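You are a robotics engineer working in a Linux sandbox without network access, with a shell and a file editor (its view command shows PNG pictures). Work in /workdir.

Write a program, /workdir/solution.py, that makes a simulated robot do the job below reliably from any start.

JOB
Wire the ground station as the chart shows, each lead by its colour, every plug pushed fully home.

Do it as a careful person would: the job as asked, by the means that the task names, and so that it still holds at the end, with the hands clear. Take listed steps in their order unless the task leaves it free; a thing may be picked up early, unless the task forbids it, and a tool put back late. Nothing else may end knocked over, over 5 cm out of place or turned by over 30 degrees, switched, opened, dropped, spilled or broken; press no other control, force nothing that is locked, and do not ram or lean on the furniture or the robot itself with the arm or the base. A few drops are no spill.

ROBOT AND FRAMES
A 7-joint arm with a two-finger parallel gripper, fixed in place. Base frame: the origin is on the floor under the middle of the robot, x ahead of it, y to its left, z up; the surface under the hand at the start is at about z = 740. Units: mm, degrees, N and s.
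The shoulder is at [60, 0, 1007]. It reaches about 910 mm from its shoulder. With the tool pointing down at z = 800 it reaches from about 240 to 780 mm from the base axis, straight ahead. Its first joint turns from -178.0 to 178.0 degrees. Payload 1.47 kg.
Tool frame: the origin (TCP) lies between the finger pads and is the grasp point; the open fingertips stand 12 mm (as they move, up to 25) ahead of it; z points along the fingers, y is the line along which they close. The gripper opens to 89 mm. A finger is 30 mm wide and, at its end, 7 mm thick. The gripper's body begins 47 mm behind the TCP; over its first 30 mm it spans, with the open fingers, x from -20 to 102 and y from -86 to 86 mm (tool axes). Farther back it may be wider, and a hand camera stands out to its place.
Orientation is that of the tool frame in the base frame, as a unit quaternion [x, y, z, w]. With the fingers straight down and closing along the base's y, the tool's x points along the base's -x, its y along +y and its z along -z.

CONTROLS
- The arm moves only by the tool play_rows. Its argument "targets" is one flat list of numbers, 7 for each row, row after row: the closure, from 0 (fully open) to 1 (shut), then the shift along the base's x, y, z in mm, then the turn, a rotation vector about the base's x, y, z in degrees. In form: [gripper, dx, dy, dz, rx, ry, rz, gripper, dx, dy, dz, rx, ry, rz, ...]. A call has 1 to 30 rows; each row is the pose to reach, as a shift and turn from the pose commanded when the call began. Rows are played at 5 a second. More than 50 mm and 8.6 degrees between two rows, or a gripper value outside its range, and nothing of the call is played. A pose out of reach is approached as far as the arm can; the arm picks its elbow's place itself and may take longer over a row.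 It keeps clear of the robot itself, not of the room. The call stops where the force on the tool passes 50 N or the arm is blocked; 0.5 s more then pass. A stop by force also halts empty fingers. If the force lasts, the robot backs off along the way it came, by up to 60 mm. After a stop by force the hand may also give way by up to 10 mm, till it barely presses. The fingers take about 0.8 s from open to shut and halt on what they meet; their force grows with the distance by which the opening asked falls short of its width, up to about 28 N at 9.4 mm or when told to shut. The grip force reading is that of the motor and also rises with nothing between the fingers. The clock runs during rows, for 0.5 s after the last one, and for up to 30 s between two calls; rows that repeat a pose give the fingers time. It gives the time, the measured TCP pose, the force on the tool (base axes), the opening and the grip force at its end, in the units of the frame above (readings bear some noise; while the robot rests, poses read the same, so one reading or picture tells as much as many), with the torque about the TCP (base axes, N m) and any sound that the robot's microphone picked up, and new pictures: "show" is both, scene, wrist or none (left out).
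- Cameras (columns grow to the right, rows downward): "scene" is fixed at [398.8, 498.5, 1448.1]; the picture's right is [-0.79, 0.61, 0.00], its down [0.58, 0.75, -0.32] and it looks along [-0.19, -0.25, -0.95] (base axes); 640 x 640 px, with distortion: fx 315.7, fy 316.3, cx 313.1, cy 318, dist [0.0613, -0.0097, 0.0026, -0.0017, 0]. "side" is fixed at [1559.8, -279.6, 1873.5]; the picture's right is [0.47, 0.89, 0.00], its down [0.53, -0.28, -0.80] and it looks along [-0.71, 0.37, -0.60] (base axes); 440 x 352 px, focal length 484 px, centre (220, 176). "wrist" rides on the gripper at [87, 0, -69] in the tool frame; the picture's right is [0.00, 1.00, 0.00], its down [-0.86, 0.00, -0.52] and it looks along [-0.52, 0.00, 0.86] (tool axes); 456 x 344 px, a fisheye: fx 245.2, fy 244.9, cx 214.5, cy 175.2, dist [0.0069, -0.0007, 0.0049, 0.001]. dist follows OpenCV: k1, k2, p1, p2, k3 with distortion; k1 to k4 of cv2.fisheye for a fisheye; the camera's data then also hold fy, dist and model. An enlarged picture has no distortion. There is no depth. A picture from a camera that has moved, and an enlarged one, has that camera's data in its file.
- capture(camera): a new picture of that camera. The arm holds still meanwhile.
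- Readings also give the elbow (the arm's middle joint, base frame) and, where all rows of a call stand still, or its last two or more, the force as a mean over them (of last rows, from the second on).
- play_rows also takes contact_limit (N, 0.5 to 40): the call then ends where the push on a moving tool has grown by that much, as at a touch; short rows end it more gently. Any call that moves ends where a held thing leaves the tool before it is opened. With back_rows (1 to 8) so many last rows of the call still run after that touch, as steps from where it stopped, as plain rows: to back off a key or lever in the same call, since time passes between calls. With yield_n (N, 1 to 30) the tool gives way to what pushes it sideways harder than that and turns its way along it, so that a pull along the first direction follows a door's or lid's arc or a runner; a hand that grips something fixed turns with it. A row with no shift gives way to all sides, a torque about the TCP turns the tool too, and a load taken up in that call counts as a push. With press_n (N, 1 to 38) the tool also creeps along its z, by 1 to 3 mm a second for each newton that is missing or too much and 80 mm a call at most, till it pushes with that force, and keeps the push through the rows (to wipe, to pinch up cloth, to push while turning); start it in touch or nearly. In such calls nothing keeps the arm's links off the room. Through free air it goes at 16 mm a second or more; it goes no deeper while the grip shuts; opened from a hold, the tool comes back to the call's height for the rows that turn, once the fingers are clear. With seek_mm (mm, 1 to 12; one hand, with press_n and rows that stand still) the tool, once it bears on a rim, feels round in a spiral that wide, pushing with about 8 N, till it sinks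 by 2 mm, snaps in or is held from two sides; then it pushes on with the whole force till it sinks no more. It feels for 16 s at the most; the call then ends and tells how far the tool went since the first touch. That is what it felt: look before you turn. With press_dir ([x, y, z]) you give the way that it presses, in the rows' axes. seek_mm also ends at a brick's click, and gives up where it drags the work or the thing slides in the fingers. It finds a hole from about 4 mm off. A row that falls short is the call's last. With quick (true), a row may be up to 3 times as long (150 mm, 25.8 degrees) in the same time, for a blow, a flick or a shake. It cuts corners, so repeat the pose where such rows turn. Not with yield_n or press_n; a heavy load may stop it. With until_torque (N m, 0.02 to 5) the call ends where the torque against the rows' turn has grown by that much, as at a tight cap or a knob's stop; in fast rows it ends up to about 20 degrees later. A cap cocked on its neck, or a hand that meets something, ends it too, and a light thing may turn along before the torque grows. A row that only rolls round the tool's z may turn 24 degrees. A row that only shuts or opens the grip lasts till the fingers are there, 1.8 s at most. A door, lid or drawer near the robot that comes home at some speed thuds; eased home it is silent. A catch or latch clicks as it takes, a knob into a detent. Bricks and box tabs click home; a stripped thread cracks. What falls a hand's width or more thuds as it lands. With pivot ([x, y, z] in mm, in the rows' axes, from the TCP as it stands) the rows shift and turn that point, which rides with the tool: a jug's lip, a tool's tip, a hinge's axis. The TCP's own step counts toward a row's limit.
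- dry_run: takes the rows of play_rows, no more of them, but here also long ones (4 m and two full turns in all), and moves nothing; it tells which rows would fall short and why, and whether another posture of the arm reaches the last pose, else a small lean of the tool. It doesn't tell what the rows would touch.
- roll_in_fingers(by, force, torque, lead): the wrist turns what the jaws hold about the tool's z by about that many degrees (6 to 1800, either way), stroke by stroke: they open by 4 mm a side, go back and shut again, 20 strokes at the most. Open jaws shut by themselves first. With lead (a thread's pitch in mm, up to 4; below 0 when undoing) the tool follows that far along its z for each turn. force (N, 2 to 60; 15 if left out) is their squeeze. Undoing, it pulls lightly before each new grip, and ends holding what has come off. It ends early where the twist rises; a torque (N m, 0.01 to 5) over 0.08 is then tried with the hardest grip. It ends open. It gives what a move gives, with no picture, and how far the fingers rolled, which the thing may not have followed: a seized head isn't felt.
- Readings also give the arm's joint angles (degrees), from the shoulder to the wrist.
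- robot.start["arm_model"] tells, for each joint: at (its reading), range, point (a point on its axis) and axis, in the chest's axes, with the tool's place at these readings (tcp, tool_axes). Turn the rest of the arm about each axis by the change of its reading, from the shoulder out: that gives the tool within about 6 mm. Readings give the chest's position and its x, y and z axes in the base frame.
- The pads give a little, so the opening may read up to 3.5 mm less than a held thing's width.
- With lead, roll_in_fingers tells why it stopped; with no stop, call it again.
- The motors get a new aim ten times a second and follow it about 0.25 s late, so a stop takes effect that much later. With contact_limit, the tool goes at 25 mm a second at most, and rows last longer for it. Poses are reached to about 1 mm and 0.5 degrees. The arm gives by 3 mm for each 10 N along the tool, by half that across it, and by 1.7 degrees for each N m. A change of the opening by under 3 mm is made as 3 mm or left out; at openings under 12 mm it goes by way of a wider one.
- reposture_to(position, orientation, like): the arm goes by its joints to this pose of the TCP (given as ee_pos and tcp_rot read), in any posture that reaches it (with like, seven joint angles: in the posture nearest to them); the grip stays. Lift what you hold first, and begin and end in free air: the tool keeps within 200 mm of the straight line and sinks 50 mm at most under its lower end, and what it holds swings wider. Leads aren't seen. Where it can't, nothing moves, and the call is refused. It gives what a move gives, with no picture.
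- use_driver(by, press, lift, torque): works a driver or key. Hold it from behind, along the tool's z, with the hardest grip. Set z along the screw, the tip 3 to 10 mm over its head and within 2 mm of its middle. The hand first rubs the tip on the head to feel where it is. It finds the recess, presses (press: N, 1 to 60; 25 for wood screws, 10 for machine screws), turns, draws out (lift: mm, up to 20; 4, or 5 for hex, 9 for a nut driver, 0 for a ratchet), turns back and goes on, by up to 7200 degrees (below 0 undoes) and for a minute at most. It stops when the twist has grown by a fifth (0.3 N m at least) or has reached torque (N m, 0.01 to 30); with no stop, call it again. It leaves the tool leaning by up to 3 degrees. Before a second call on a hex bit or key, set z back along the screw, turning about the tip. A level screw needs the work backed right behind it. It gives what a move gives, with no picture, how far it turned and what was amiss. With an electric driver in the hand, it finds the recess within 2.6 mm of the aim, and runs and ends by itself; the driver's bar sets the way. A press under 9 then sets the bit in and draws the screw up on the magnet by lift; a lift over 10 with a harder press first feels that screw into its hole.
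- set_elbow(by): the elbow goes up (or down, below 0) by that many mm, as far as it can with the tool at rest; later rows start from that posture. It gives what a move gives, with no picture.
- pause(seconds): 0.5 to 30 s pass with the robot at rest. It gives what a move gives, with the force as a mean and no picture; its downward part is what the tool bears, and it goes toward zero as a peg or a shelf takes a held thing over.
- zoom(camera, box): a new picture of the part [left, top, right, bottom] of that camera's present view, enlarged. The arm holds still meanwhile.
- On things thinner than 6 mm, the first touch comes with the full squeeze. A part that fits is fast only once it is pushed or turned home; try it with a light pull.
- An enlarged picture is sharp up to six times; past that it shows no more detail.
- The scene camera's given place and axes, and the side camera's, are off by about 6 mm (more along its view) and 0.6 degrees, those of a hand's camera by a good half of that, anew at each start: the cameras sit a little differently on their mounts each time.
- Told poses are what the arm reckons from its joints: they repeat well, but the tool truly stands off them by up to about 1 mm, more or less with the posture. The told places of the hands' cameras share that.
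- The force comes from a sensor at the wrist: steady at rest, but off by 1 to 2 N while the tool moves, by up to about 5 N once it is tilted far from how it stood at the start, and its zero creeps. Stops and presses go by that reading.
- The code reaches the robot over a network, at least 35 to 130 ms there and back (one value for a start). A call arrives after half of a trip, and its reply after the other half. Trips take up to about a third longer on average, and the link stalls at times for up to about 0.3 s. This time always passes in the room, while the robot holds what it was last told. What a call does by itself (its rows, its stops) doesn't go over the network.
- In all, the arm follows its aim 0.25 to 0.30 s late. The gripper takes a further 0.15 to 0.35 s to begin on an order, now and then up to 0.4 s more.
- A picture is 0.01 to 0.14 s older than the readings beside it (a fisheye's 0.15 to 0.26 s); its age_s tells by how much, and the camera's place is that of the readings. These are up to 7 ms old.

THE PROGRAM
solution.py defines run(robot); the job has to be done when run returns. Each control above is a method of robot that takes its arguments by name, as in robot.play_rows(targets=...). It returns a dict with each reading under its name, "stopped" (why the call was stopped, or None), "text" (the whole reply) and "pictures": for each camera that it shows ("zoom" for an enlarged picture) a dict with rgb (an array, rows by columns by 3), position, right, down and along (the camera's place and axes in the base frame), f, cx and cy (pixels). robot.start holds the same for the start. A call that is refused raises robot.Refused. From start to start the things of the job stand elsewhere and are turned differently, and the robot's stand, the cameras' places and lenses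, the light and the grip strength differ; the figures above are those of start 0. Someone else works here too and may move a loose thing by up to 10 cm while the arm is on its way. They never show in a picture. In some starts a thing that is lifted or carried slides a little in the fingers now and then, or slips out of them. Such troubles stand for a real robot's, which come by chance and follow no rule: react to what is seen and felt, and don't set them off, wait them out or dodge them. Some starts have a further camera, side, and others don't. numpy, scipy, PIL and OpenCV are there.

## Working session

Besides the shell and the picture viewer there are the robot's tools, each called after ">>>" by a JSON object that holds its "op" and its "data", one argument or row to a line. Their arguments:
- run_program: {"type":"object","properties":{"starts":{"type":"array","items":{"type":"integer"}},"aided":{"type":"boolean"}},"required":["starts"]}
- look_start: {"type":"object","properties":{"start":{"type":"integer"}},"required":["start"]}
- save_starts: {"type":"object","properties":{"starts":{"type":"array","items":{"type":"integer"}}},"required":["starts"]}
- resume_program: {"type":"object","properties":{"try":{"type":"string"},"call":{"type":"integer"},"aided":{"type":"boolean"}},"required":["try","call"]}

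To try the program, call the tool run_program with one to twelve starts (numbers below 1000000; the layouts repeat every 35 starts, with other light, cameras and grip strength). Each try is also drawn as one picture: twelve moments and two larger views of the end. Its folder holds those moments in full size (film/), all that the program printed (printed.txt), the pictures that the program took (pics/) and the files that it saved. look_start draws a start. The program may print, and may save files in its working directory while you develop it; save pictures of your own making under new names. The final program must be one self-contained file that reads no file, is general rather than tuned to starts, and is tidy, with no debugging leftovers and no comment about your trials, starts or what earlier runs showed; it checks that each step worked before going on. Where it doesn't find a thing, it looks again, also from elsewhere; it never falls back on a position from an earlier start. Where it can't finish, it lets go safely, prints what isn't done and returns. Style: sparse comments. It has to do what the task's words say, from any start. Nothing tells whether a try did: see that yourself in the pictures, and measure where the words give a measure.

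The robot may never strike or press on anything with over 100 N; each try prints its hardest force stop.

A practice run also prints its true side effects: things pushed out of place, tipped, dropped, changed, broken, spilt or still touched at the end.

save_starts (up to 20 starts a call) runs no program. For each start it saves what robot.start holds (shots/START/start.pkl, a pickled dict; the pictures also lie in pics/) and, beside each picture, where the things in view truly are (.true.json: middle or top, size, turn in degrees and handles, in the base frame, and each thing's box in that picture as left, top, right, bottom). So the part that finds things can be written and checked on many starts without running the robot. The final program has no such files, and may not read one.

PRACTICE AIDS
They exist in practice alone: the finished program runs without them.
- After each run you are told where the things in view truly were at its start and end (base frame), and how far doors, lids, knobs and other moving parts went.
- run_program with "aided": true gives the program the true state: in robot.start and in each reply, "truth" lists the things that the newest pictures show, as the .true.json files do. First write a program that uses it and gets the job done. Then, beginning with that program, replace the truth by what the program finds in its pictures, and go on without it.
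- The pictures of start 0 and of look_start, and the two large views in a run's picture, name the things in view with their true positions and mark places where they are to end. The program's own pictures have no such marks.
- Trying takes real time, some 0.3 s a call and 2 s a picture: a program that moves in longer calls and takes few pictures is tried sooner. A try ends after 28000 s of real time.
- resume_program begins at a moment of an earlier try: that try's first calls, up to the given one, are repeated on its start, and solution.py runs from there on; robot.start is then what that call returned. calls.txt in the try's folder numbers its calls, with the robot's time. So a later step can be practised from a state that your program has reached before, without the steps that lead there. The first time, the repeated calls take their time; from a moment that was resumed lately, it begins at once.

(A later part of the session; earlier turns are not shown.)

```bash
cd /workdir && cat src/30_arm.py && cat debug.py
```

```text
def finger_tip(opening):
    """How far the fingertips stand ahead of the TCP."""
    return np.sqrt(55.0 ** 2 - (opening / 2 - 9.0) ** 2) - 30.0


def hand_points(opening):
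    """Points on the outside of the hand and its camera, in the tool frame."""
    gap, tip = opening / 2, finger_tip(opening)
    side = [(x, gap + y, tip - z) for x in (-15, 0, 15) for y, z in ((0, 0), (7, 0), (7, 12), (7, 25), (7, 40))]
    side += [(x, gap + y, tip - z) for x in (-8, 8)
             for y, z in ((14, 10), (14, 25), (18, 45), (29, 54), (40, 62), (51, 70), (47, 84))]
    side += [(x * a, y * b, z) for x, y, z in ((22, 52, -47), (27, 53, -72), (31, 52, -98), (34, 50, -124), (37, 47, -150))
             for a, b in ((-1, 0), (1, 0), (-1, 0.5), (1, 0.5), (-0.8, 1), (0.8, 1), (0, 1))]
    side += [(38 * np.cos(a), 38 * np.sin(a), -180) for a in np.linspace(0, np.pi, 5)] + [(0, 53, -165)]
    side += [(x, 14, z) for x, z in ((-56, -84), (-56, -102), (-56, -121), (97, -67), (109, -88), (87, -101), (74, -80))]
    side = np.array(side, float)
    return np.vstack([side, side * [1, -1, 1]])


def segment_distance(points, a, b):
    t = np.clip((points - a) @ (b - a) / ((b - a) @ (b - a)), 0, 1)
    return np.linalg.norm(points - a - t[..., None] * (b - a), axis=-1)


LEAST_BEND = 42.0
STUCK = 30.0


class Planner:
    """Chooses postures, and ways between them, that keep off the station, the table and the robot itself."""

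    MAST = np.array([[-80.0, 190.0, 700.0], [-95.0, 180.0, 1900.0]])

    def __init__(self, start):
        self.kin, self.station, self.dice = Kinematics(start), None, np.random.default_rng(0)
        self.hand = hand_points(READY_OPENING)
        self.column = np.array([self.kin.shoulder * [1, 1, 0], self.kin.shoulder])

    def gaps(self, q):
        """Free room in mm: round the hand, round the links, and between the arm and the robot's own body."""
        elbow, wrist, tcp, R = self.kin.forward(q)
        hand = tcp[..., None, :] + self.hand[::2] @ np.swapaxes(R, -1, -2)
        neck = tcp - 235 * R[..., 2]
        links = np.stack([neck, wrist, 0.7 * wrist + 0.3 * elbow, 0.35 * wrist + 0.65 * elbow, elbow], -2)
        hand_gap, link_gap = hand[..., 2].min(-1) - TABLE - 30, links[..., 2].min(-1) - TABLE - 65
        if self.station:
            hand_gap = np.minimum(hand_gap, self.station.distance(hand).min(-1))
            link_gap = np.minimum(link_gap, self.station.distance(links).min(-1) - 62)
        upper = (elbow + self.kin.shoulder)[..., None, :] / 2
        own = np.minimum.reduce([
            segment_distance(hand, *self.column).min(-1) - 70,
            segment_distance(links[..., :2, :], *self.column).min(-1) - 125,
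            segment_distance(np.concatenate([links, upper], -2), *self.MAST).min(-1) - 105])
        return hand_gap, link_gap, own

    def strain(self, q):
        """How awkward postures are, by their joints alone."""
        spare = np.minimum(q - self.kin.limits[:, 0], self.kin.limits[:, 1] - q)
        spare[..., 3] = np.minimum(1.7 * (self.kin.limits[3, 1] - q[..., 3]), q[..., 3] - 30)
        low_elbow = np.maximum(self.kin.shoulder[2] + 250 - self.kin.forward(q)[0][..., 2], 0)
        low_elbow *= ramp(q[..., 3], 60, 130) + 0.3
        return (6 * (ramp(spare, 25, 0) ** 2).sum(-1) + (low_elbow / 90) ** 2
                + 99 * (q[..., 3] < LEAST_BEND + 3)
                + (q[..., 2] / 80) ** 4 + (q[..., 2] / 120) ** 2 + (q[..., 4] / 170) ** 2)

    def postures(self, p, R, count=24):
        """Good postures for a pose with their costs, the best first."""
        q = self.kin.postures(p, R)
        cost = self.strain(q)
        keep = spread(q, cost, 2 * count)
        q, cost = q[keep], cost[keep]
        _, links, own = self.gaps(q)
        cost = cost + 4 * ramp(own, 35, 0) ** 2 + 3 * ramp(links, 30, 0) ** 2 + 99 * ((own < 0) | (links < 0))
        order = np.argsort(cost)[:count]
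        order = order[cost[order] < 12]
        return q[order], cost[order]

    def line_cost(self, q, poses):
        """Cost of straight moves of the tool through poses from postures q; high where the arm would stretch or jam."""
        trail, misses = self.kin.follow(q, waypoints(poses))
        _, links, own = self.gaps(trail)
        stuck = (misses > 6) | (trail[..., 3] < LEAST_BEND) | (links < -10) | (own < -10)
        return np.minimum(self.strain(trail[-1]), 20) + STUCK * stuck.any(0)

    def way_cost(self, a, b):
        """Cost of straight moves of the joints from postures a to postures b; infinite where they won't do."""
        a, b = np.broadcast_arrays(a, b)
        steps = int(np.clip(np.abs(b - a).max(initial=0) / 9, 7, 22))
        t = np.linspace(0, 1, steps)[:, None]
        q = a[:, None] + t * (b - a)[:, None]
        tcp = self.kin.forward(q)[2]
        stray = np.linalg.norm(tcp - tcp[:, :1] - t * (tcp[:, -1:] - tcp[:, :1]), axis=-1).max(1)
        sink = np.minimum(tcp[:, 0, 2], tcp[:, -1, 2]) - tcp[..., 2].min(1)
        ok = (stray < 185) & (sink < 45)
        for gap, margin in zip(self.gaps(q[ok]), (25, 15, 10)):
            need = np.minimum(margin, gap[:, :1] - 2 + 150 * t[:, 0]), gap[:, -1:] - 2 + 150 * (1 - t[:, 0])
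            stray[ok] += np.where((gap >= np.minimum(*need)).all(1), 0, np.inf)
        return np.where(ok, stray / 100 + np.linalg.norm((b - a) * [1, 1, 1, 1, 0.7, 0.7, 0.5], axis=1) / 120, np.inf)

    def routes(self, q, goals, costs):
        """Lists of postures that lead from q to one of the goals: straight ones first, then by way of others."""
        direct = costs + self.way_cost(q[None], goals)
        for i in np.argsort(direct)[:4]:
            if direct[i] < costs.min() + 5:
                yield [goals[i]]
        for stops in (1, 1, 2, 2, 3, 3, 4):
            pick = self.dice.integers(min(len(goals), 12), size=700)
            t = np.linspace(0, 1, stops + 2)[:, None]
            detour = self.dice.normal(size=(len(pick), 1, 7)) + 0.4 * self.dice.normal(size=(len(pick), stops + 2, 7))
            detour *= self.dice.uniform(2, 35, (len(pick), 1, 1)) * np.sin(np.pi * t)
            paths = np.clip(q + t * (goals[pick] - q)[:, None] + detour, *self.kin.limits.T)
            room = np.min(self.gaps(paths[:, 1:-1]), 0).min(1)
            total = costs[pick] + np.where(room > 25, 3 * ramp(room, 70, 25), np.inf) + self.strain(paths[:, 1:-1]).mean(1) / 3
            for k in range(stops + 1):
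                alive = np.argsort(total)[:min(np.isfinite(total).sum(), 250)]
                paths, total = paths[alive], total[alive] + self.way_cost(paths[alive, k], paths[alive, k + 1])
            for i in np.argsort(total)[:min(np.isfinite(total).sum(), 3)]:
                yield list(paths[i, 1:])


def spread(q, cost, count):
    """The cheapest postures that differ from one another."""
    free, chosen = cost < 12, []
    while free.any() and len(chosen) < count:
        chosen.append(np.flatnonzero(free)[cost[free].argmin()])
        free &= np.abs(q - q[chosen[-1]]).max(1) > 12
    return np.array(chosen, int)


class Arm:
    """The robot's controls, in absolute poses."""

    def __init__(self, robot):
        self.robot, self.planner = robot, Planner(robot.start)
        self.closure, self.fix, self.snaps = 0.0, np.zeros(6), 0
        self.note(robot.start)
        self.lens = View(robot.start["pictures"]["wrist"])
        self.eye = (self.lens.place - self.p) @ self.R
        self.eye_axes = self.lens.axes @ self.R

    def note(self, reply):
        self.p = np.array(reply["ee_pos"], float)
        self.R = Rot.from_quat(reply["tcp_rot"]).as_matrix()
        self.q = np.array(reply["joint angles"], float)
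        self.opening, self.stopped = reply["opening"], reply["stopped"]
        self.force = np.array(reply.get("mean force", reply["wrist_force"]), float)
        self.snaps += "snap" in str(reply.get("heard"))

    def rows(self, p, R, step, rest):
        shift, spin = np.asarray(p, float) - self.p, Rot.from_matrix(R @ self.R.T).as_rotvec(degrees=True)
        n = int(np.clip(np.ceil(max(np.linalg.norm(shift) / step, np.linalg.norm(spin) / 7)), 1, 30 - rest))
        return [float(x) for k in range(1, n + rest + 1)
                for x in (self.closure, *(shift * min(k, n) / n), *(spin * min(k, n) / n))]

    def line(self, p, R=None, step=20.0, rest=1, within=3.0, **options):
        """A straight move. Tells whether it ran to its end."""
        self.note(self.robot.play_rows(targets=self.rows(p, self.R if R is None else R, step, rest), **options))
        return not self.stopped and np.linalg.norm(self.p - p) < within

    def nudge(self, shift):
        """A short step, after which the force is read at rest."""
        self.line(self.p + shift, rest=3)

    def relax(self, zero):
        """Take the load off the tool, so that it stands where it is told to."""
        for _ in range(4):
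            if np.linalg.norm(self.force - zero) > 3:
                self.nudge(0.35 * (self.force - zero))

    def settle(self, p, R=None, **options):
        """A straight move, made good if it ends beside its goal."""
        return self.line(p, R, within=1.0, **options) or not self.stopped and self.line(p, R, **options)

    def reaches(self, *poses):
        """Whether straight moves would get through these poses."""
        rows = [x for p, R in poses for x in self.rows(p, R, np.inf, 0)[-7:]]
        return (self.planner.line_cost(self.q[None], [(self.p, self.R), *poses])[0] < STUCK
                and "fall short" not in self.robot.dry_run(targets=rows)["text"])

    def grip(self, opening, rest=2):
        self.closure = float(1 - opening / FULL_OPENING)
        self.line(self.p, rest=rest)

    def travel(self, p, R, goals=None):
        """Go through free air to a pose, in a posture of the planner's choice."""
        goals, costs = self.planner.postures(p, R) if goals is None else goals
        for _ in range(3 if len(goals) else 0):
            start = self.q
            for route in self.planner.routes(start, goals, costs):
                poses = [self.planner.kin.forward(q)[2:] for q in route[:-1]] + [(p, R)]
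                if all(self.reposture(*pose, q) for pose, q in zip(poses, route)):
                    return
                if np.abs(self.q - start).max() > 2:
                    break
            else:
                break
        raise Trouble("no way to the pose")

    def reposture(self, p, R, like):
        try:
            self.note(self.robot.reposture_to(position=[float(x) for x in p], like=like.tolist(),
                                              orientation=Rot.from_matrix(R).as_quat().tolist()))
        except self.robot.Refused:
            return False
        if self.stopped:
            raise Trouble(self.stopped)
        return np.linalg.norm(self.p - p) < 5

    def pixels(self, points, p, R):
        """Where the hand's camera would see points with the tool at a pose."""
        return self.lens.pixels(((points - p) @ R - self.eye) @ self.eye_axes.T)

    def viewpoints(self, points, eye, heading):
        """Tool poses with the hand's camera at eye, turned so that it sees the points clear of the fingers; the best first."""
        options, ranked = [], []
        width, station = self.lens.rgb.shape[1], self.planner.station
        for angles in itertools.product(range(0, 360, 15), range(-60, 61, 5), range(-30, 31, 15)):
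            R = tool_axes(*angles)
            p = eye - R @ self.eye
            u, v = self.pixels(points, p, R).T
            if u.min() > 12 and u.max() < width - 30 and v.min() > 10 and v.max() < 190:
                off = 0 if heading is None else wrap(angles[0] - heading)
                options.append(((off / 25) ** 2 + (angles[1] / 45) ** 2 + (angles[2] / 25) ** 2, p, R))
        for cost, p, R in sorted(options, key=lambda o: o[0]):
            if len(ranked) == 60:
                break
            hand = p + self.planner.hand @ R.T
            if hand[:, 2].min() > TABLE + 55 and (not station or station.distance(hand).min() > 30):
                goals, costs = self.planner.postures(p, R, 12)
                if len(goals):
                    ranked.append((cost + (costs + np.linalg.norm(goals - self.q, axis=1) / 130).min(), p, R))
        return [pose for _, *pose in sorted(ranked, key=lambda o: o[0])]

    def aim(self, points, eye, heading=None):
        """Bring the hand's camera to eye, or else nearer to where the arm is at ease, looking at the points."""
        at_ease = 430 * level(heading_of(eye)) + (TABLE + 480) * UP
        for share in (0, 0.15, 0.35):
            for pose in self.viewpoints(points, eye + share * (at_ease - eye), heading)[:6:2]:
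                try:
                    return self.travel(*pose)
                except Trouble:
                    continue
        raise Trouble("no place to look from")

    def in_tool_frame(self, view):
        return View(dict(view.picture, position=self.eye, **dict(zip(("right", "down", "along"), self.eye_axes))), self.fix)

    def look(self, points=None):
        """A picture from the hand's camera, enlarged round the points if there are any."""
        if points is None:
            return View(self.robot.capture(camera="wrist")["pictures"]["wrist"], self.fix)
        uv, size = self.pixels(points, self.p, self.R), np.array(self.lens.rgb.shape[1::-1])
        half = np.maximum((uv.max(0) - uv.min(0)) / 2, 38)
        middle = np.clip((uv.max(0) + uv.min(0)) / 2, 38, size - 38)
        box = [*np.maximum(middle - half, 0), *np.minimum(middle + half, size)]
        return View(self.robot.zoom(camera="wrist", box=[int(x) for x in box])["pictures"]["zoom"], self.fix)


import pickle as _pk, time as _time
_LOG = []
_ARM = [None]
_OUT = open('trace.txt', 'w')
def _plain(x):
    return round(float(x), 2) if isinstance(x, (float, np.floating)) else tuple(map(_plain, x)) if isinstance(x, tuple) else x
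def _say(*a):
    print(*map(_plain, a), file=_OUT, flush=True)
def trace(*a):
    _say('.', *a)
def keep(tag, **kw):
    kw = {k: ({a: b for a, b in vars(v).items() if a in ('centre', 'axes', 'colour', 'place')} if isinstance(v, (View, Plug)) else v) for k, v in kw.items()}
    _LOG.append((tag, kw))
def _state():
    s = _ARM[0].planner.station
    return s and (*s.origin[:2], s.facing, set(s.filled))
class _Spy:
    def __init__(s, r): s._r = r; s.start = r.start; s.Refused = r.Refused; s.n = 0; s.clock = 0
    def __getattr__(s, name):
        f = getattr(s._r, name)
        def call(**kw):
            try: rep = f(**kw)
            except s._r.Refused as e:
                _say('   refused', name, str(e)[:80], np.round(kw.get('position', [])), np.round(kw.get('like', []))); raise
            s.n += 1; s.clock = rep.get('clock', s.clock)
            st = _ARM[0].planner.station
            where = rep.get('ee_pos') and (st.local(np.array(rep['ee_pos'])).round(1) if st else rep['ee_pos'])
            if name == 'reposture_to': _say('   #%d %.0fs rp' % (s.n, s.clock), where, np.round(rep['joint angles']).astype(int), 'dq %.0f' % np.abs(np.array(rep['joint angles']) - kw['like']).max(), rep['stopped'] or '', rep.get('heard', ''))
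            if name == 'play_rows': _say('   #%d %.0fs rows' % (s.n, s.clock), where, rep.get('mean force', rep['wrist_force']), rep['opening'], np.round(rep['joint angles']).astype(int), (rep['stopped'] or '').replace('the force on the tool ','').replace('changed by as much as was asked','touch').split(';')[0][:60], rep.get('heard', ''))
            if rep.get('heard') and 'snap' not in rep['heard']: _say('. HEARD', s.n, rep['heard'])
            if name == 'dry_run' and 'short' in rep['text']: _say('   dry', rep['text'][:200].replace('\n', ' '))
            if name in ('capture', 'zoom'):
                a = _ARM[0]
                _say('   #%d pic' % s.n)
                (s.n < 25 or len(a.planner.station.filled) == 10 or name == 'zoom' and a.p[2] < 990) and keep('pic', n=s.n, pic=list(rep['pictures'].values())[0], p=a.p, R=a.R, fix=a.fix, opening=a.opening, station=_state())
            return rep
        return call
_init = Arm.__init__
def _spy_init(self, robot):
    _ARM[0] = self; _init(self, robot)
Arm.__init__ = _spy_init
_survey = Job.survey
def _spy_survey(self):
    plugs = _survey(self)
    trace('survey #%d' % self.arm.robot.n, sorted(self.station.filled), len(plugs))
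    keep('survey', n=self.arm.robot.n, pics=[v.picture for v in self.views[:2]], fix=self.arm.fix, station=_state(), plugs=[(p.colour, p.centre, p.heading) for p in plugs])
    return plugs
Job.survey = _spy_survey
_run = run
def run(robot):
    t = _time.time(); c = _time.process_time()
    np.set_printoptions(precision=1, suppress=True, linewidth=200)
    spy = _Spy(robot)
    try: _run(spy)
    finally:
        _pk.dump(_LOG, open('log.pkl', 'wb'))
        _say('. real %.0f s, cpu %.0f s, sim %.0f s' % (_time.time() - t, _time.process_time() - c, spy.clock))
```

```bash
cd /workdir && cat src/70_job.py
```

```text
HARDEST_PUSH = 41.0
SEARCH = [(0, 0), (0, 1.8), (0, -1.8), (1.8, 0), (-1.8, 0), (0, 3.6), (0, -3.6), (1.8, 2), (-1.8, 2), (1.8, -2), (-1.8, -2)]


def before_socket(station, socket, held):
    """The tool's poses on the last stretch to a socket: above and before it, right before it, and past home."""
    seat, R = seat_pose(station, socket, held)
    pin = pin_length(socket)
    return [(seat + station.axes @ [0, y, z], R) for y, z in ((-pin - 30, 35), (-pin - 10, 6), (3, 0))]


def carry_ways(station, held, start, goal, anchor):
    """Lists of poses along which a held plug stays clear of the station and doesn't pull on its anchor."""
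    parts = np.vstack([hand_points(2 * PLUG_HALF[1]), held.centre + np.outer((-25, 0, 29), held.axes[:, 0])])
    tail = held.centre - (PLUG_HALF[0] + SLEEVE) * held.axes[:, 0]
    (a, A), (b, B) = start, goal
    need = min(12, *(station.distance(p + parts @ R.T).min() - 2 for p, R in (start, goal)))
    for rise, out in sorted(itertools.product((15, 45, 80, 130), (0, 25, 55, 90)), key=sum):
        first, last = station.local(np.array([a, b]))
        first[2] = last[2] = max(first[2], last[2]) + rise
        last[1] -= out
        first[1] = min(first[1], max(last[1], first[1] - out))
        way = [(station.base(first), A), (station.base(last), B), goal]
        poses = waypoints([start, *way])
        if station.distance(np.array([p + parts @ R.T for p, R in poses])).min() < need:
            continue
        if anchor is not None:
            spans = [np.linalg.norm(p + R @ tail - anchor) for p, R in poses]
            if max(spans) > max(spans[0] + 8, LEAD_LENGTH - 35):
                continue
        yield way


class Attempt(NamedTuple):
    """A try at a plug that lay at a place: the style of the grasp on its body, or the spot on its cable."""
    colour: str
    place: np.ndarray
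    style: Style = None
    spot: np.ndarray = None


class Job:
    def __init__(self, arm, station, pairs):
        self.arm, self.station, self.pairs = arm, station, pairs
        self.colours = {socket: colour for colour, pair in pairs.items() for socket in pair}
        self.overview, self.plugs, self.attempts = None, [], []
        self.snap_forces, self.felt_home = {}, set()

    def open_sockets(self, colour):
        return [s for s in self.pairs[colour] if s not in self.station.filled]

    def anchor(self, colour):
        """Where the lead leaves its plugged end, if it has one."""
        for socket in set(self.pairs[colour]) & self.station.filled:
            return self.station.socket(socket) - (2 * PLUG_HALF[0] + SLEEVE) * self.station.inward

    def overlook(self, stands):
        """Look down on the table from several places, the nearest first. Gives the wide views and the enlarged ones."""
        arm, station, wide, enlarged = self.arm, self.station, [], []
        for x, y, z in sorted(stands, key=lambda stand: abs(stand[0] - station.local(arm.p)[0])):
            field = [(x + side, *edge) for side in (-200, 0, 200) for edge in ((-235, 0), (-5, 45))]
            arm.aim(station.base(field), station.base([x, y, z]))
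            wide.append(arm.look())
            enlarged += [arm.look(station.base(corners((x, -245, 0), (x + side, 0, 0)))) for side in (-240, 240)]
        return wide, enlarged

    def add_plugs(self, plugs, views):
        """Add the loose plugs in the views that aren't known yet, each from the view that is most nearly above it."""
        for plug in sorted((p for view in views for p in find_plugs(view, self.station)),
                           key=lambda p: np.linalg.norm(p.centre - p.view.place)):
            same = [p for p in plugs if p.colour == plug.colour]
            if len(same) < len(self.open_sockets(plug.colour)) and all(np.linalg.norm(p.centre - plug.centre) > 25 for p in same):
                plugs.append(replace(plug, view=self.overview))
        return len(plugs) + len(self.station.filled) == len(SOCKETS)

    def survey(self):
        """Look over sockets and table, and again from elsewhere if a plug doesn't show. Gives the loose plugs."""
        station, plugs = self.station, []
        wide, enlarged = self.overlook([(-150, -120, 360), (290, -120, 360)])
        self.overview = Overview(station, wide + enlarged)
        self.views = wide + enlarged
        nearest = {s: min(wide, key=lambda view: np.linalg.norm(view.place - station.socket(s))) for s in self.colours}
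        changed = [s for s, view in nearest.items()
                   if (s in station.filled) == (standing_out(view, station, s, self.colours[s]) is None)]
        for socket, out in self.inspect(changed).items():
            if socket not in self.snap_forces:
                self.reseat(socket, out)
        if not (self.add_plugs(plugs, wide) or self.add_plugs(plugs, enlarged)):
            trace("missing plugs", len(plugs), len(station.filled))
            self.add_plugs(plugs, sum(self.overlook([(70, -230, 270)]), []))
        return plugs + [p for colour in self.pairs if all(p.colour != colour for p in plugs) for p in self.hidden_plug(colour)]

    def hidden_plug(self, colour):
        """The loose plug of a half plugged lead doesn't show: it is taken to lie where its cable ends."""
        if len(self.open_sockets(colour)) == 1:
            cable = trace_cable(self.overview, colour, self.anchor(colour))
            if len(cable) > 20:
                trace("hidden plug", colour, self.station.local(cable[-3]))
                yield lying(colour, *cable[-3, :2], heading_of(cable[-3] - cable[-8]), self.overview)

    def inspect(self, sockets):
        """Look closely at sockets and note which hold their plug. Gives how far those stand out."""
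        arm, station, outs = self.arm, self.station, {}
        for _, group in itertools.groupby(sorted(sockets), key=lambda s: SOCKETS[s][0]):
            frames = {s: station.base(corners((SOCKETS[s][2] - 16, -50, 30), (SOCKETS[s][2] + 16, 0, 50))) for s in group}
            points = np.vstack(list(frames.values()))
            arm.aim(points, points.mean(0) + station.axes @ [0, -70, 190])
            for socket, frame in frames.items():
                out = standing_out(arm.look(frame), station, socket, self.colours[socket])
                trace("inspect", socket, out)
                if out is None:
                    station.filled.discard(socket)
                    self.snap_forces.pop(socket, None)
                else:
                    station.filled.add(socket)
                    outs[socket] = out
        return outs

    def all_home(self):
        """The last check. A plug that stands out from the row of the others is pushed home."""
        outs = self.inspect(range(len(SOCKETS)))
        if len(outs) < len(SOCKETS):
            return False
        x = np.array([SOCKETS[s][2] for s in outs])
        slope, offset, *_ = stats.theilslopes(list(outs.values()), x, method="joint")
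        row = np.minimum(offset + slope * x, 1.5)
        doubtful = [s for s, out in outs.items() if s not in self.snap_forces or out > row[s] + 1.2 and s not in self.felt_home]
        for socket in doubtful:
            self.reseat(socket, outs[socket])
        return not doubtful

    def neighbours(self, plug):
        return [other for other in self.plugs if other is not plug and np.linalg.norm(other.centre - plug.centre) < 90]

    def failed_at(self, plug):
        """The tries that were made in vain at a plug that lies here."""
        return [a for a in self.attempts if a.colour == plug.colour and np.linalg.norm(a.place - plug.centre) < 20]

    def lay_of(self, colour):
        """How a lead lies and which of its plugs goes to which socket; no lay if its loose plugs don't show."""
        station, sockets = self.station, self.open_sockets(colour)
        own = sorted((p for p in self.plugs if p.colour == colour), key=lambda p: station.local(p.centre)[0])
        if sockets and not own:
            return None, {}
        if len(own) < len(sockets):
            hidden = lying(colour, *(own[0].centre - (LEAD_LENGTH + 50) * own[0].axes[:, 0])[:2], own[0].heading + 180)
            own = sorted([*own, hidden], key=lambda p: station.local(p.centre)[0])
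        goes = dict(zip(sockets, own))
        ends = [End(s, station.local(goes[s].centre)[:2], (goes[s].axes[:, 0] @ station.axes)[:2]) if s in goes else End(s)
                for s in self.pairs[colour]]
        return Lay(*ends), {s: plug for s, plug in goes.items() if plug.view}

    def choose(self):
        """The socket to fill next and its plug, such that the leads get least in one another's way."""
        leads = [lead for lead in (self.lay_of(colour) for colour in self.pairs) if lead[0]]
        lays, known, best = tuple(lay for lay, _ in leads), {}, None
        steps = [(step_trouble(lays, lay, socket) + trouble_ahead(advance(lays, lay, socket), known)
                  + len(self.failed_at(plug)) ** 2 / 2, socket, plug) for lay, goes in leads for socket, plug in goes.items()]
        for trouble, socket, plug in sorted(steps):
            if best and trouble > best[0]:
                break
            grasp = plan_grasp(self.arm, plug, socket, self.neighbours(plug))
            trace("option", plug.colour, socket, self.station.local(plug.centre)[:2].round(), round(wrap(plug.heading - self.station.facing)), round(trouble, 1), grasp and (tuple(grasp.style), round(grasp.cost, 1)))
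            trouble += min(grasp.cost if grasp else np.inf, 10) * (0.15 if len(self.open_sockets(plug.colour)) == 1 else 0.5)
            if not best or trouble < best[0]:
                best = trouble, socket, plug
        if not best:
            raise Trouble("no loose plug is in sight")
        return best[1:]

    def look_again(self, plug, reach):
        """The same plug in an enlarged picture, or None."""
        view = self.arm.look(plug.patch((-reach, reach), (-reach, reach)).reshape(-1, 3))
        middle = self.station.local(plug.centre)[:2]
        found = [p for p in find_plugs(view, self.station, middle - reach, middle + reach) if p.colour == plug.colour]
        return min(found, key=lambda p: np.linalg.norm(p.centre - plug.centre), default=None)

    def study(self, plug):
        """The plug as a close look from above shows it, or None."""
        station = self.station
        x, y, _ = station.local(plug.centre)
        for eye in ([x, min(y, -75), 240], [x + 50, y - 90, 220], [x - 50, y - 90, 220]):
            self.arm.aim(plug.patch((-55, 55), (-55, 55)).reshape(-1, 3), station.base(eye), plug.heading)
            seen = self.look_again(plug, 65)
            if seen:
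                return seen

    def hover(self, grasp, onward=()):
        """Go over a grasp in a posture from which the arm gets down to it and, if it can, to the onward poses."""
        arm = self.arm
        goals, costs = arm.planner.postures(grasp.hover, grasp.R)
        ahead = [(grasp.p - 3 * grasp.up, grasp.R), (grasp.hover, grasp.R)]
        if not len(goals):
            raise Trouble(f"the {grasp.plug.colour} lead is out of reach")
        costs = 2 * arm.planner.line_cost(goals, ahead[::-1]) + arm.planner.line_cost(goals, ahead[1:] + list(onward)) + costs / 2
        goals, costs = goals[np.argsort(costs)], np.sort(costs)
        for attempt in range(4):
            arm.travel(grasp.hover, grasp.R, (goals, costs))
            if arm.reaches(*ahead, *onward):
                return
            trace("hover posture won't do", attempt, costs[:3])
            others = (np.abs(goals - arm.q).max(1) > 40) & (costs < STUCK)
            if not others.any():
                break
            goals, costs = goals[others], costs[others]
        if not arm.reaches(*ahead):
            raise Trouble(f"the arm doesn't reach the {grasp.plug.colour} lead")

    def refine(self, grasp):
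        """The same grasp, on a last look from where the hand hovers."""
        old = grasp.plug
        new = self.look_again(old, 45)
        if not new:
            view = self.arm.look(old.patch((-45, 45), (-45, 45)).reshape(-1, 3))
            trace("not seen from hover")
            if view.sample(view.colours[old.colour], old.patch(np.arange(-12, 13, 2), (-3, 0, 3))).mean() < 0.25:
                raise Trouble(f"the {old.colour} plug is no longer there")
            return grasp
        swing = wrap(2 * (new.heading - old.heading)) / 2
        trace("refine", (new.centre - old.centre) @ old.axes, round(swing, 1))
        if np.linalg.norm(new.centre - old.centre) > 6 or abs(swing) > 10:
            raise Trouble(f"the {old.colour} plug has moved")
        return Grasp(lying(old.colour, *new.centre[:2], old.heading + swing, old.view), grasp.style)

    def close_on(self, grasp, gap, widths):
        """Come down till the table is felt, rise by gap and shut on something within widths. Gives how high the hand stayed."""
        arm, up = self.arm, grasp.up
        arm.closure = 1 - grasp.opening / FULL_OPENING
        arm.line(grasp.p + 48 * up, grasp.R)
        arm.line(grasp.p + 18 * up, grasp.R, contact_limit=4)
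        if not arm.stopped:
            arm.line(grasp.p - (0 if grasp.style.rise else 4) * up, grasp.R, step=2.0, contact_limit=3)
        high = (arm.p - grasp.p) @ up + TABLE_GAP * bool(arm.stopped)
        trace("touch", round(high, 2))
        if high + grasp.style.rise > 7:
            raise Trouble("something is in the way of the fingers")
        if arm.stopped and not grasp.sink:
            arm.line(arm.p + gap * up, grasp.R)
        arm.closure = 1.0
        arm.line(arm.p - max(grasp.sink - TABLE_GAP, 0) * up, rest=6)
        trace("opening", arm.opening)
        if not widths[0] < arm.opening < widths[1]:
            raise Trouble("the fingers didn't shut on what they were to take")
        return high

    def take(self, grasp):
        """Take a plug and lift it. Gives the hold that is to be expected.

        The fingers stay wider on a plug that rests on an edge, but also on one that has a cable beside it.
        """
        arm, style = self.arm, grasp.style
        widest = PLUG_DIAGONAL + 0.3 if grasp.clutter() < 0.15 else 15.8 if abs(style.roll) > 8 else 13.7
        high = self.close_on(grasp, TABLE_GAP, (9 if style.rough else 12.2, widest))
        high -= max(arm.opening / 2 - PLUG_HALF[1], 0)
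        if not arm.line(arm.p + 45 * grasp.up, contact_limit=7 if style.roll else 5):
            raise Trouble("the plug didn't come up")
        return replace(grasp.held, centre=grasp.held.centre - high * nominal_hold("", style.tilt).axes[:, 2])

    def tug(self, grasp, shift):
        """Take a lead by its cable and draw its plug to a better place."""
        arm, spot = self.arm, grasp.plug
        frame = spot.patch((-45, 45), (-45, 45)).reshape(-1, 3)
        arm.aim(frame, spot.centre + 230 * UP, spot.heading)
        spot = centred(spot, arm.look(frame))
        grasp = spot and cable_grasp(arm, spot, shift)
        trace("tug spot", grasp and (self.station.local(spot.centre), round(grasp.clutter(), 2)))
        if not grasp or grasp.clutter() > 0.9:
            raise Trouble("the cable can't be taken there")
        self.hover(grasp, [(grasp.p + 14 * UP + shift, grasp.R)])
        self.close_on(grasp, 0.0, (0.3, 5.5))
        if arm.line(arm.p + 14 * UP, contact_limit=6):
            arm.line(arm.p + shift, contact_limit=4)
        trace("tug ended", arm.stopped, arm.opening)
        self.let_go()

    def carry(self, held, goal, *onward):
        """Carry the held plug to a pose from which the onward ones are reached. Tells whether there is a way."""
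        arm = self.arm
        for way in itertools.islice(carry_ways(self.station, held, (arm.p, arm.R), goal, self.anchor(held.colour)), 8):
            if arm.reaches(*way, *onward):
                zero = arm.force
                for pose in way:
                    arm.line(*pose, rest=0, contact_limit=5)
                    if arm.stopped and arm.opening > PLUG_HALF[1] and np.linalg.norm(arm.force - zero) < 4:
                        trace("carry goes on", arm.force - zero)
                        arm.line(*pose, rest=0, contact_limit=5)
                    if arm.stopped:
                        trace("carry stopped", arm.stopped, arm.force)
                        raise Trouble(f"the {held.colour} lead got caught or slipped")
                return True
        trace("no way to carry")
        return False

    def lay_down(self, held):
        """Put the held plug on a free part of the table, where it can be taken well."""
        arm, station = self.arm, self.station
        now = Plug(held.colour, arm.p + arm.R @ held.centre, arm.R @ held.axes)
        anchor, others, options = self.anchor(held.colour), self.overview.others(held.colour), []
        here = station.local(now.centre)
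        for x, y, swing in itertools.product(here[0] + np.arange(-150, 151, 15), range(-195, -80, 10), (0, 25, -25, 50, -50)):
            plug = lying(held.colour, *station.base([x, y, 0])[:2], now.heading + swing)
            if anchor is None or np.linalg.norm(plug.centre - anchor) < LEAD_LENGTH - 20:
                way = np.linalg.norm((plug.centre - now.centre)[:2]) / 60 + abs(swing) / 80
                turned = abs(wrap(plug.heading - station.facing)) / 60
                options.append((awkwardness(station, self.overview, others, plug) + way + turned, plug))
        for _, plug in sorted(options, key=lambda o: o[0])[:30]:
            R = plug.axes @ held.axes.T
            p = plug.centre - R @ held.centre
            if station.distance(p + arm.planner.hand @ R.T).min() > 12 and self.carry(held, (p + 30 * UP, R), (p, R)):
                trace("lay down at", station.local(plug.centre))
                break
        self.let_go()

    def let_go(self):
        """Lower the hand till it touches, open it and rise."""
        arm = self.arm
        lowest = (arm.p + hand_points(arm.opening) @ arm.R.T)[:, 2].min() - TABLE
        if lowest > 8:
            arm.line(arm.p - (lowest - 3) * UP, step=5, contact_limit=2.5)
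        self.withdraw()

    def withdraw(self, back=0.0):
        """Open the fingers and get them out from round the plug."""
        arm = self.arm
        arm.grip(READY_OPENING + 2, rest=3)
        arm.settle(arm.p + self.station.axes @ [0, -back, 24], step=10)
        self.rise()

    def rise(self):
        """Go up higher than a lead can follow. One that hangs on the fingers is slackened till it drops off."""
        arm, low = self.arm, self.arm.p
        for swing in (0, 60, -60, 120, -120, 180):
            zero = arm.force
            arm.line(arm.p + max(TABLE + 250 - arm.p[2], 0) * UP, contact_limit=4)
            if not arm.stopped:
                return
            pull = level(heading_of(arm.force - zero) + swing)
            trace("CAUGHT", self.station.local(arm.p), arm.force - zero)
            arm.line(low, contact_limit=4)
            for length in (35, 25, 15):
                if self.station.distance(arm.p + length * pull + hand_points(arm.opening) @ arm.R.T).min() > 6:
                    arm.line(arm.p + length * pull, contact_limit=4)
                    break
        raise Trouble("a lead hangs on the hand")

    def press(self, socket, seat, zero, snaps, most, depth=np.inf):
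        """Push on in short steps till the plug snaps in or won't go further. Gives what is left to go.

        The push stays light till less than depth is left, when the pin is in its hole.
        """
        arm, axes, hardest = self.arm, self.station.axes, 0.0
        for _ in range(25):
            force, left = (arm.force - zero) @ axes, (seat - arm.p) @ axes[:, 1]
            hardest = max(hardest, np.linalg.norm(force))
            trace("push", "left %.1f" % left, force, (arm.p - seat) @ axes)
            if arm.snaps > snaps:
                arm.nudge(axes[:, 1])
                self.snap_forces[socket] = hardest
                break
            if left < -4.5 or hardest > (most if left < depth else 9):
                break
            arm.nudge(axes @ [0.06 * force[0], 3.0 if left < depth else 2.0, 0.06 * force[2]])
        return left

    def push_home(self, socket, held):
        """Feel for the socket's hole and push the held plug in. Tells whether it snapped home."""
        arm, station = self.arm, self.station
        seat, R = seat_pose(station, socket, held)
        pin, snaps, droop = pin_length(socket), arm.snaps, 1.5 * held.axes[2, 0] ** 2
        clear = before_socket(station, socket, held)
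        arm.line(*clear[1], step=10, rest=0, contact_limit=6)
        for right, up in SEARCH:
            start = seat + station.axes @ [right, -pin - 3, up + droop]
            if not arm.settle(start, R, step=5, rest=3):
                trace("NOT AT START", arm.p - start)
                break
            zero = arm.force
            arm.line(start + 8 * station.inward, R, step=1.5, rest=0, contact_limit=4)
            left = self.press(socket, seat, zero, snaps, HARDEST_PUSH, pin - 2.5)
            trace("tried", right, up, "left %.1f" % left, "force %.0f" % np.linalg.norm(arm.force - zero), arm.snaps - snaps, (arm.p - seat) @ station.axes)
            arm.relax(zero)
            if left < pin - 2.5 or arm.opening < PLUG_HALF[1]:
                break
        if arm.snaps == snaps:
            self.draw_out(pin + 10 - (seat - arm.p) @ station.inward)
        return arm.snaps > snaps

    def draw_out(self, length):
        arm = self.arm
        arm.settle(arm.p - length * self.station.inward, step=2.5)
        arm.line(arm.p + self.station.axes @ [0, -20, 30], contact_limit=6)

    def reseat(self, socket, out):
        """Take hold of a plug in its socket and push it home. One that never snaps in is drawn out for a new try."""
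        arm, station = self.arm, self.station
        held = nominal_hold(self.colours[socket], suited_tilts(station, socket)[0])
        seat, R = seat_pose(station, socket, held)
        grip = seat - max(out, 0) * station.inward
        arm.grip(READY_OPENING + 2)
        arm.travel(grip + station.axes @ [0, -25, 60], R)
        arm.line(grip + station.axes @ [0, -7, 22], R, contact_limit=5)
        if not arm.line(grip, R, step=4, rest=3, contact_limit=5):
            raise Trouble(f"the plug in {socket_name(socket)} can't be taken")
        zero, snaps = arm.force, arm.snaps
        arm.grip(0, rest=6)
        left = self.press(socket, seat, zero, snaps, min(self.snap_forces.get(socket, 20) + 12, HARDEST_PUSH))
        trace("reseat", socket, left, arm.force - zero, arm.opening, arm.snaps - snaps)
        arm.relax(zero)
        if arm.snaps == snaps and (socket not in self.snap_forces or left > 3):
            station.filled.discard(socket)
            self.snap_forces.pop(socket, None)
            self.draw_out(pin_length(socket) + 10 - left)
            return self.lay_down(held)
        self.felt_home.add(socket)
        self.withdraw(8)

    def connect(self, socket, grasp):
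        """Take a plug and plug it in, or at least lay it where that can be done."""
        arm, station, onward = self.arm, self.station, []
        if not grasp.style.rough and fits(station, socket, grasp.held, 1.5):
            last = before_socket(station, socket, grasp.held)
            onward = next(carry_ways(station, grasp.held, (grasp.hover, grasp.R), last[0], None), []) + last
        self.hover(grasp, onward)
        expected = self.take(self.refine(grasp))
        held = onward and measure_hold(arm, expected, socket)
        if held and fits(station, socket, held, 1.5) and self.carry(held, *before_socket(station, socket, held)):
            held = measure_hold(arm, expected, socket)
            if held and fits(station, socket, held, 1.5) and self.push_home(socket, held):
                station.filled.add(socket)
                return self.withdraw(8)
        if arm.opening < 3:
            raise Trouble(f"the {grasp.plug.colour} plug slipped out")
        self.lay_down(held or expected)

    def work_on(self, socket, sighted):
        """One try at a plug: by its body where that promises well, else by its cable."""
        failed = self.failed_at(sighted)
        self.felt_home.clear()
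        self.attempts.append(Attempt(sighted.colour, sighted.centre))
        plug = self.study(sighted)
        if not plug and not failed:
            raise Trouble(f"the {sighted.colour} plug is no longer there")
        styles, spots = [a.style for a in failed if a.style], [a.spot for a in failed if a.spot is not None]
        grasp = plug and plan_grasp(self.arm, plug, socket, self.neighbours(sighted), styles)
        trace("close", plug and (plug.centre - sighted.centre) @ plug.axes, grasp and (tuple(grasp.style), round(grasp.cost, 1), "clutter", round(grasp.clutter(), 2), "bite", int(grasp.bite())))
        cost = grasp.cost + 2 * len(styles) + 8 * snared(self.station, self.pairs, plug) if grasp else np.inf
        if cost > 4.5:
            tug = plan_tug(self.arm, sighted, self.anchor(sighted.colour), self.pairs, spots)
            trace("tug plan", tug and (round(tug[0].cost, 1), self.station.local(tug[0].plug.centre)[:2], (tug[1] @ self.station.axes)[:2], self.station.local(tug[0].after.centre)[:2]))
            if tug and 3 + 0.45 * tug[0].cost + 0.7 * len(spots) < cost:
                self.attempts[-1] = self.attempts[-1]._replace(spot=tug[0].plug.centre)
                return self.tug(*tug)
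        if not grasp:
            raise Trouble(f"the {sighted.colour} plug is out of reach")
        self.attempts[-1] = self.attempts[-1]._replace(style=grasp.style)
        self.connect(socket, grasp)

    def wire(self):
        """Tells whether all plugs were seen to be home."""
        for _ in range(45):
            try:
                self.clear_hand()
                if len(self.station.filled) < len(SOCKETS):
                    self.plugs = self.survey()
                    socket, plug = self.choose()
                    trace("=== next", plug.colour, socket)
                    self.work_on(socket, plug)
                elif self.all_home():
                    return True
            except Trouble as trouble:
                trace("TROUBLE", trouble)
        return False

    def clear_hand(self):
        """Put down what the fingers hold, and get the hand well above the leads."""
        arm = self.arm
        if arm.closure == 1 and arm.opening > 1:
            self.let_go()
        elif arm.p[2] < TABLE + 200:
            arm.closure = min(arm.closure, 1 - READY_OPENING / FULL_OPENING)
            self.rise()


def run(robot):
    arm = Arm(robot)
    try:
        arm.grip(READY_OPENING)
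        station = measure_station(arm, locate_station(arm))
        job = Job(arm, station, study_chart(arm, station))
    except Trouble as trouble:
        print(f"Nothing is wired: {trouble}.")
        return
    if job.wire():
        print("All leads are plugged in as the chart shows.")
    else:
        missing = [f"{job.colours[s]} plug in {socket_name(s)}" for s in sorted(set(job.colours) - station.filled)]
        print("Not done:", ", ".join(missing) or "the last check of the plugs")
    with suppress(Trouble):
        job.clear_hand()
```

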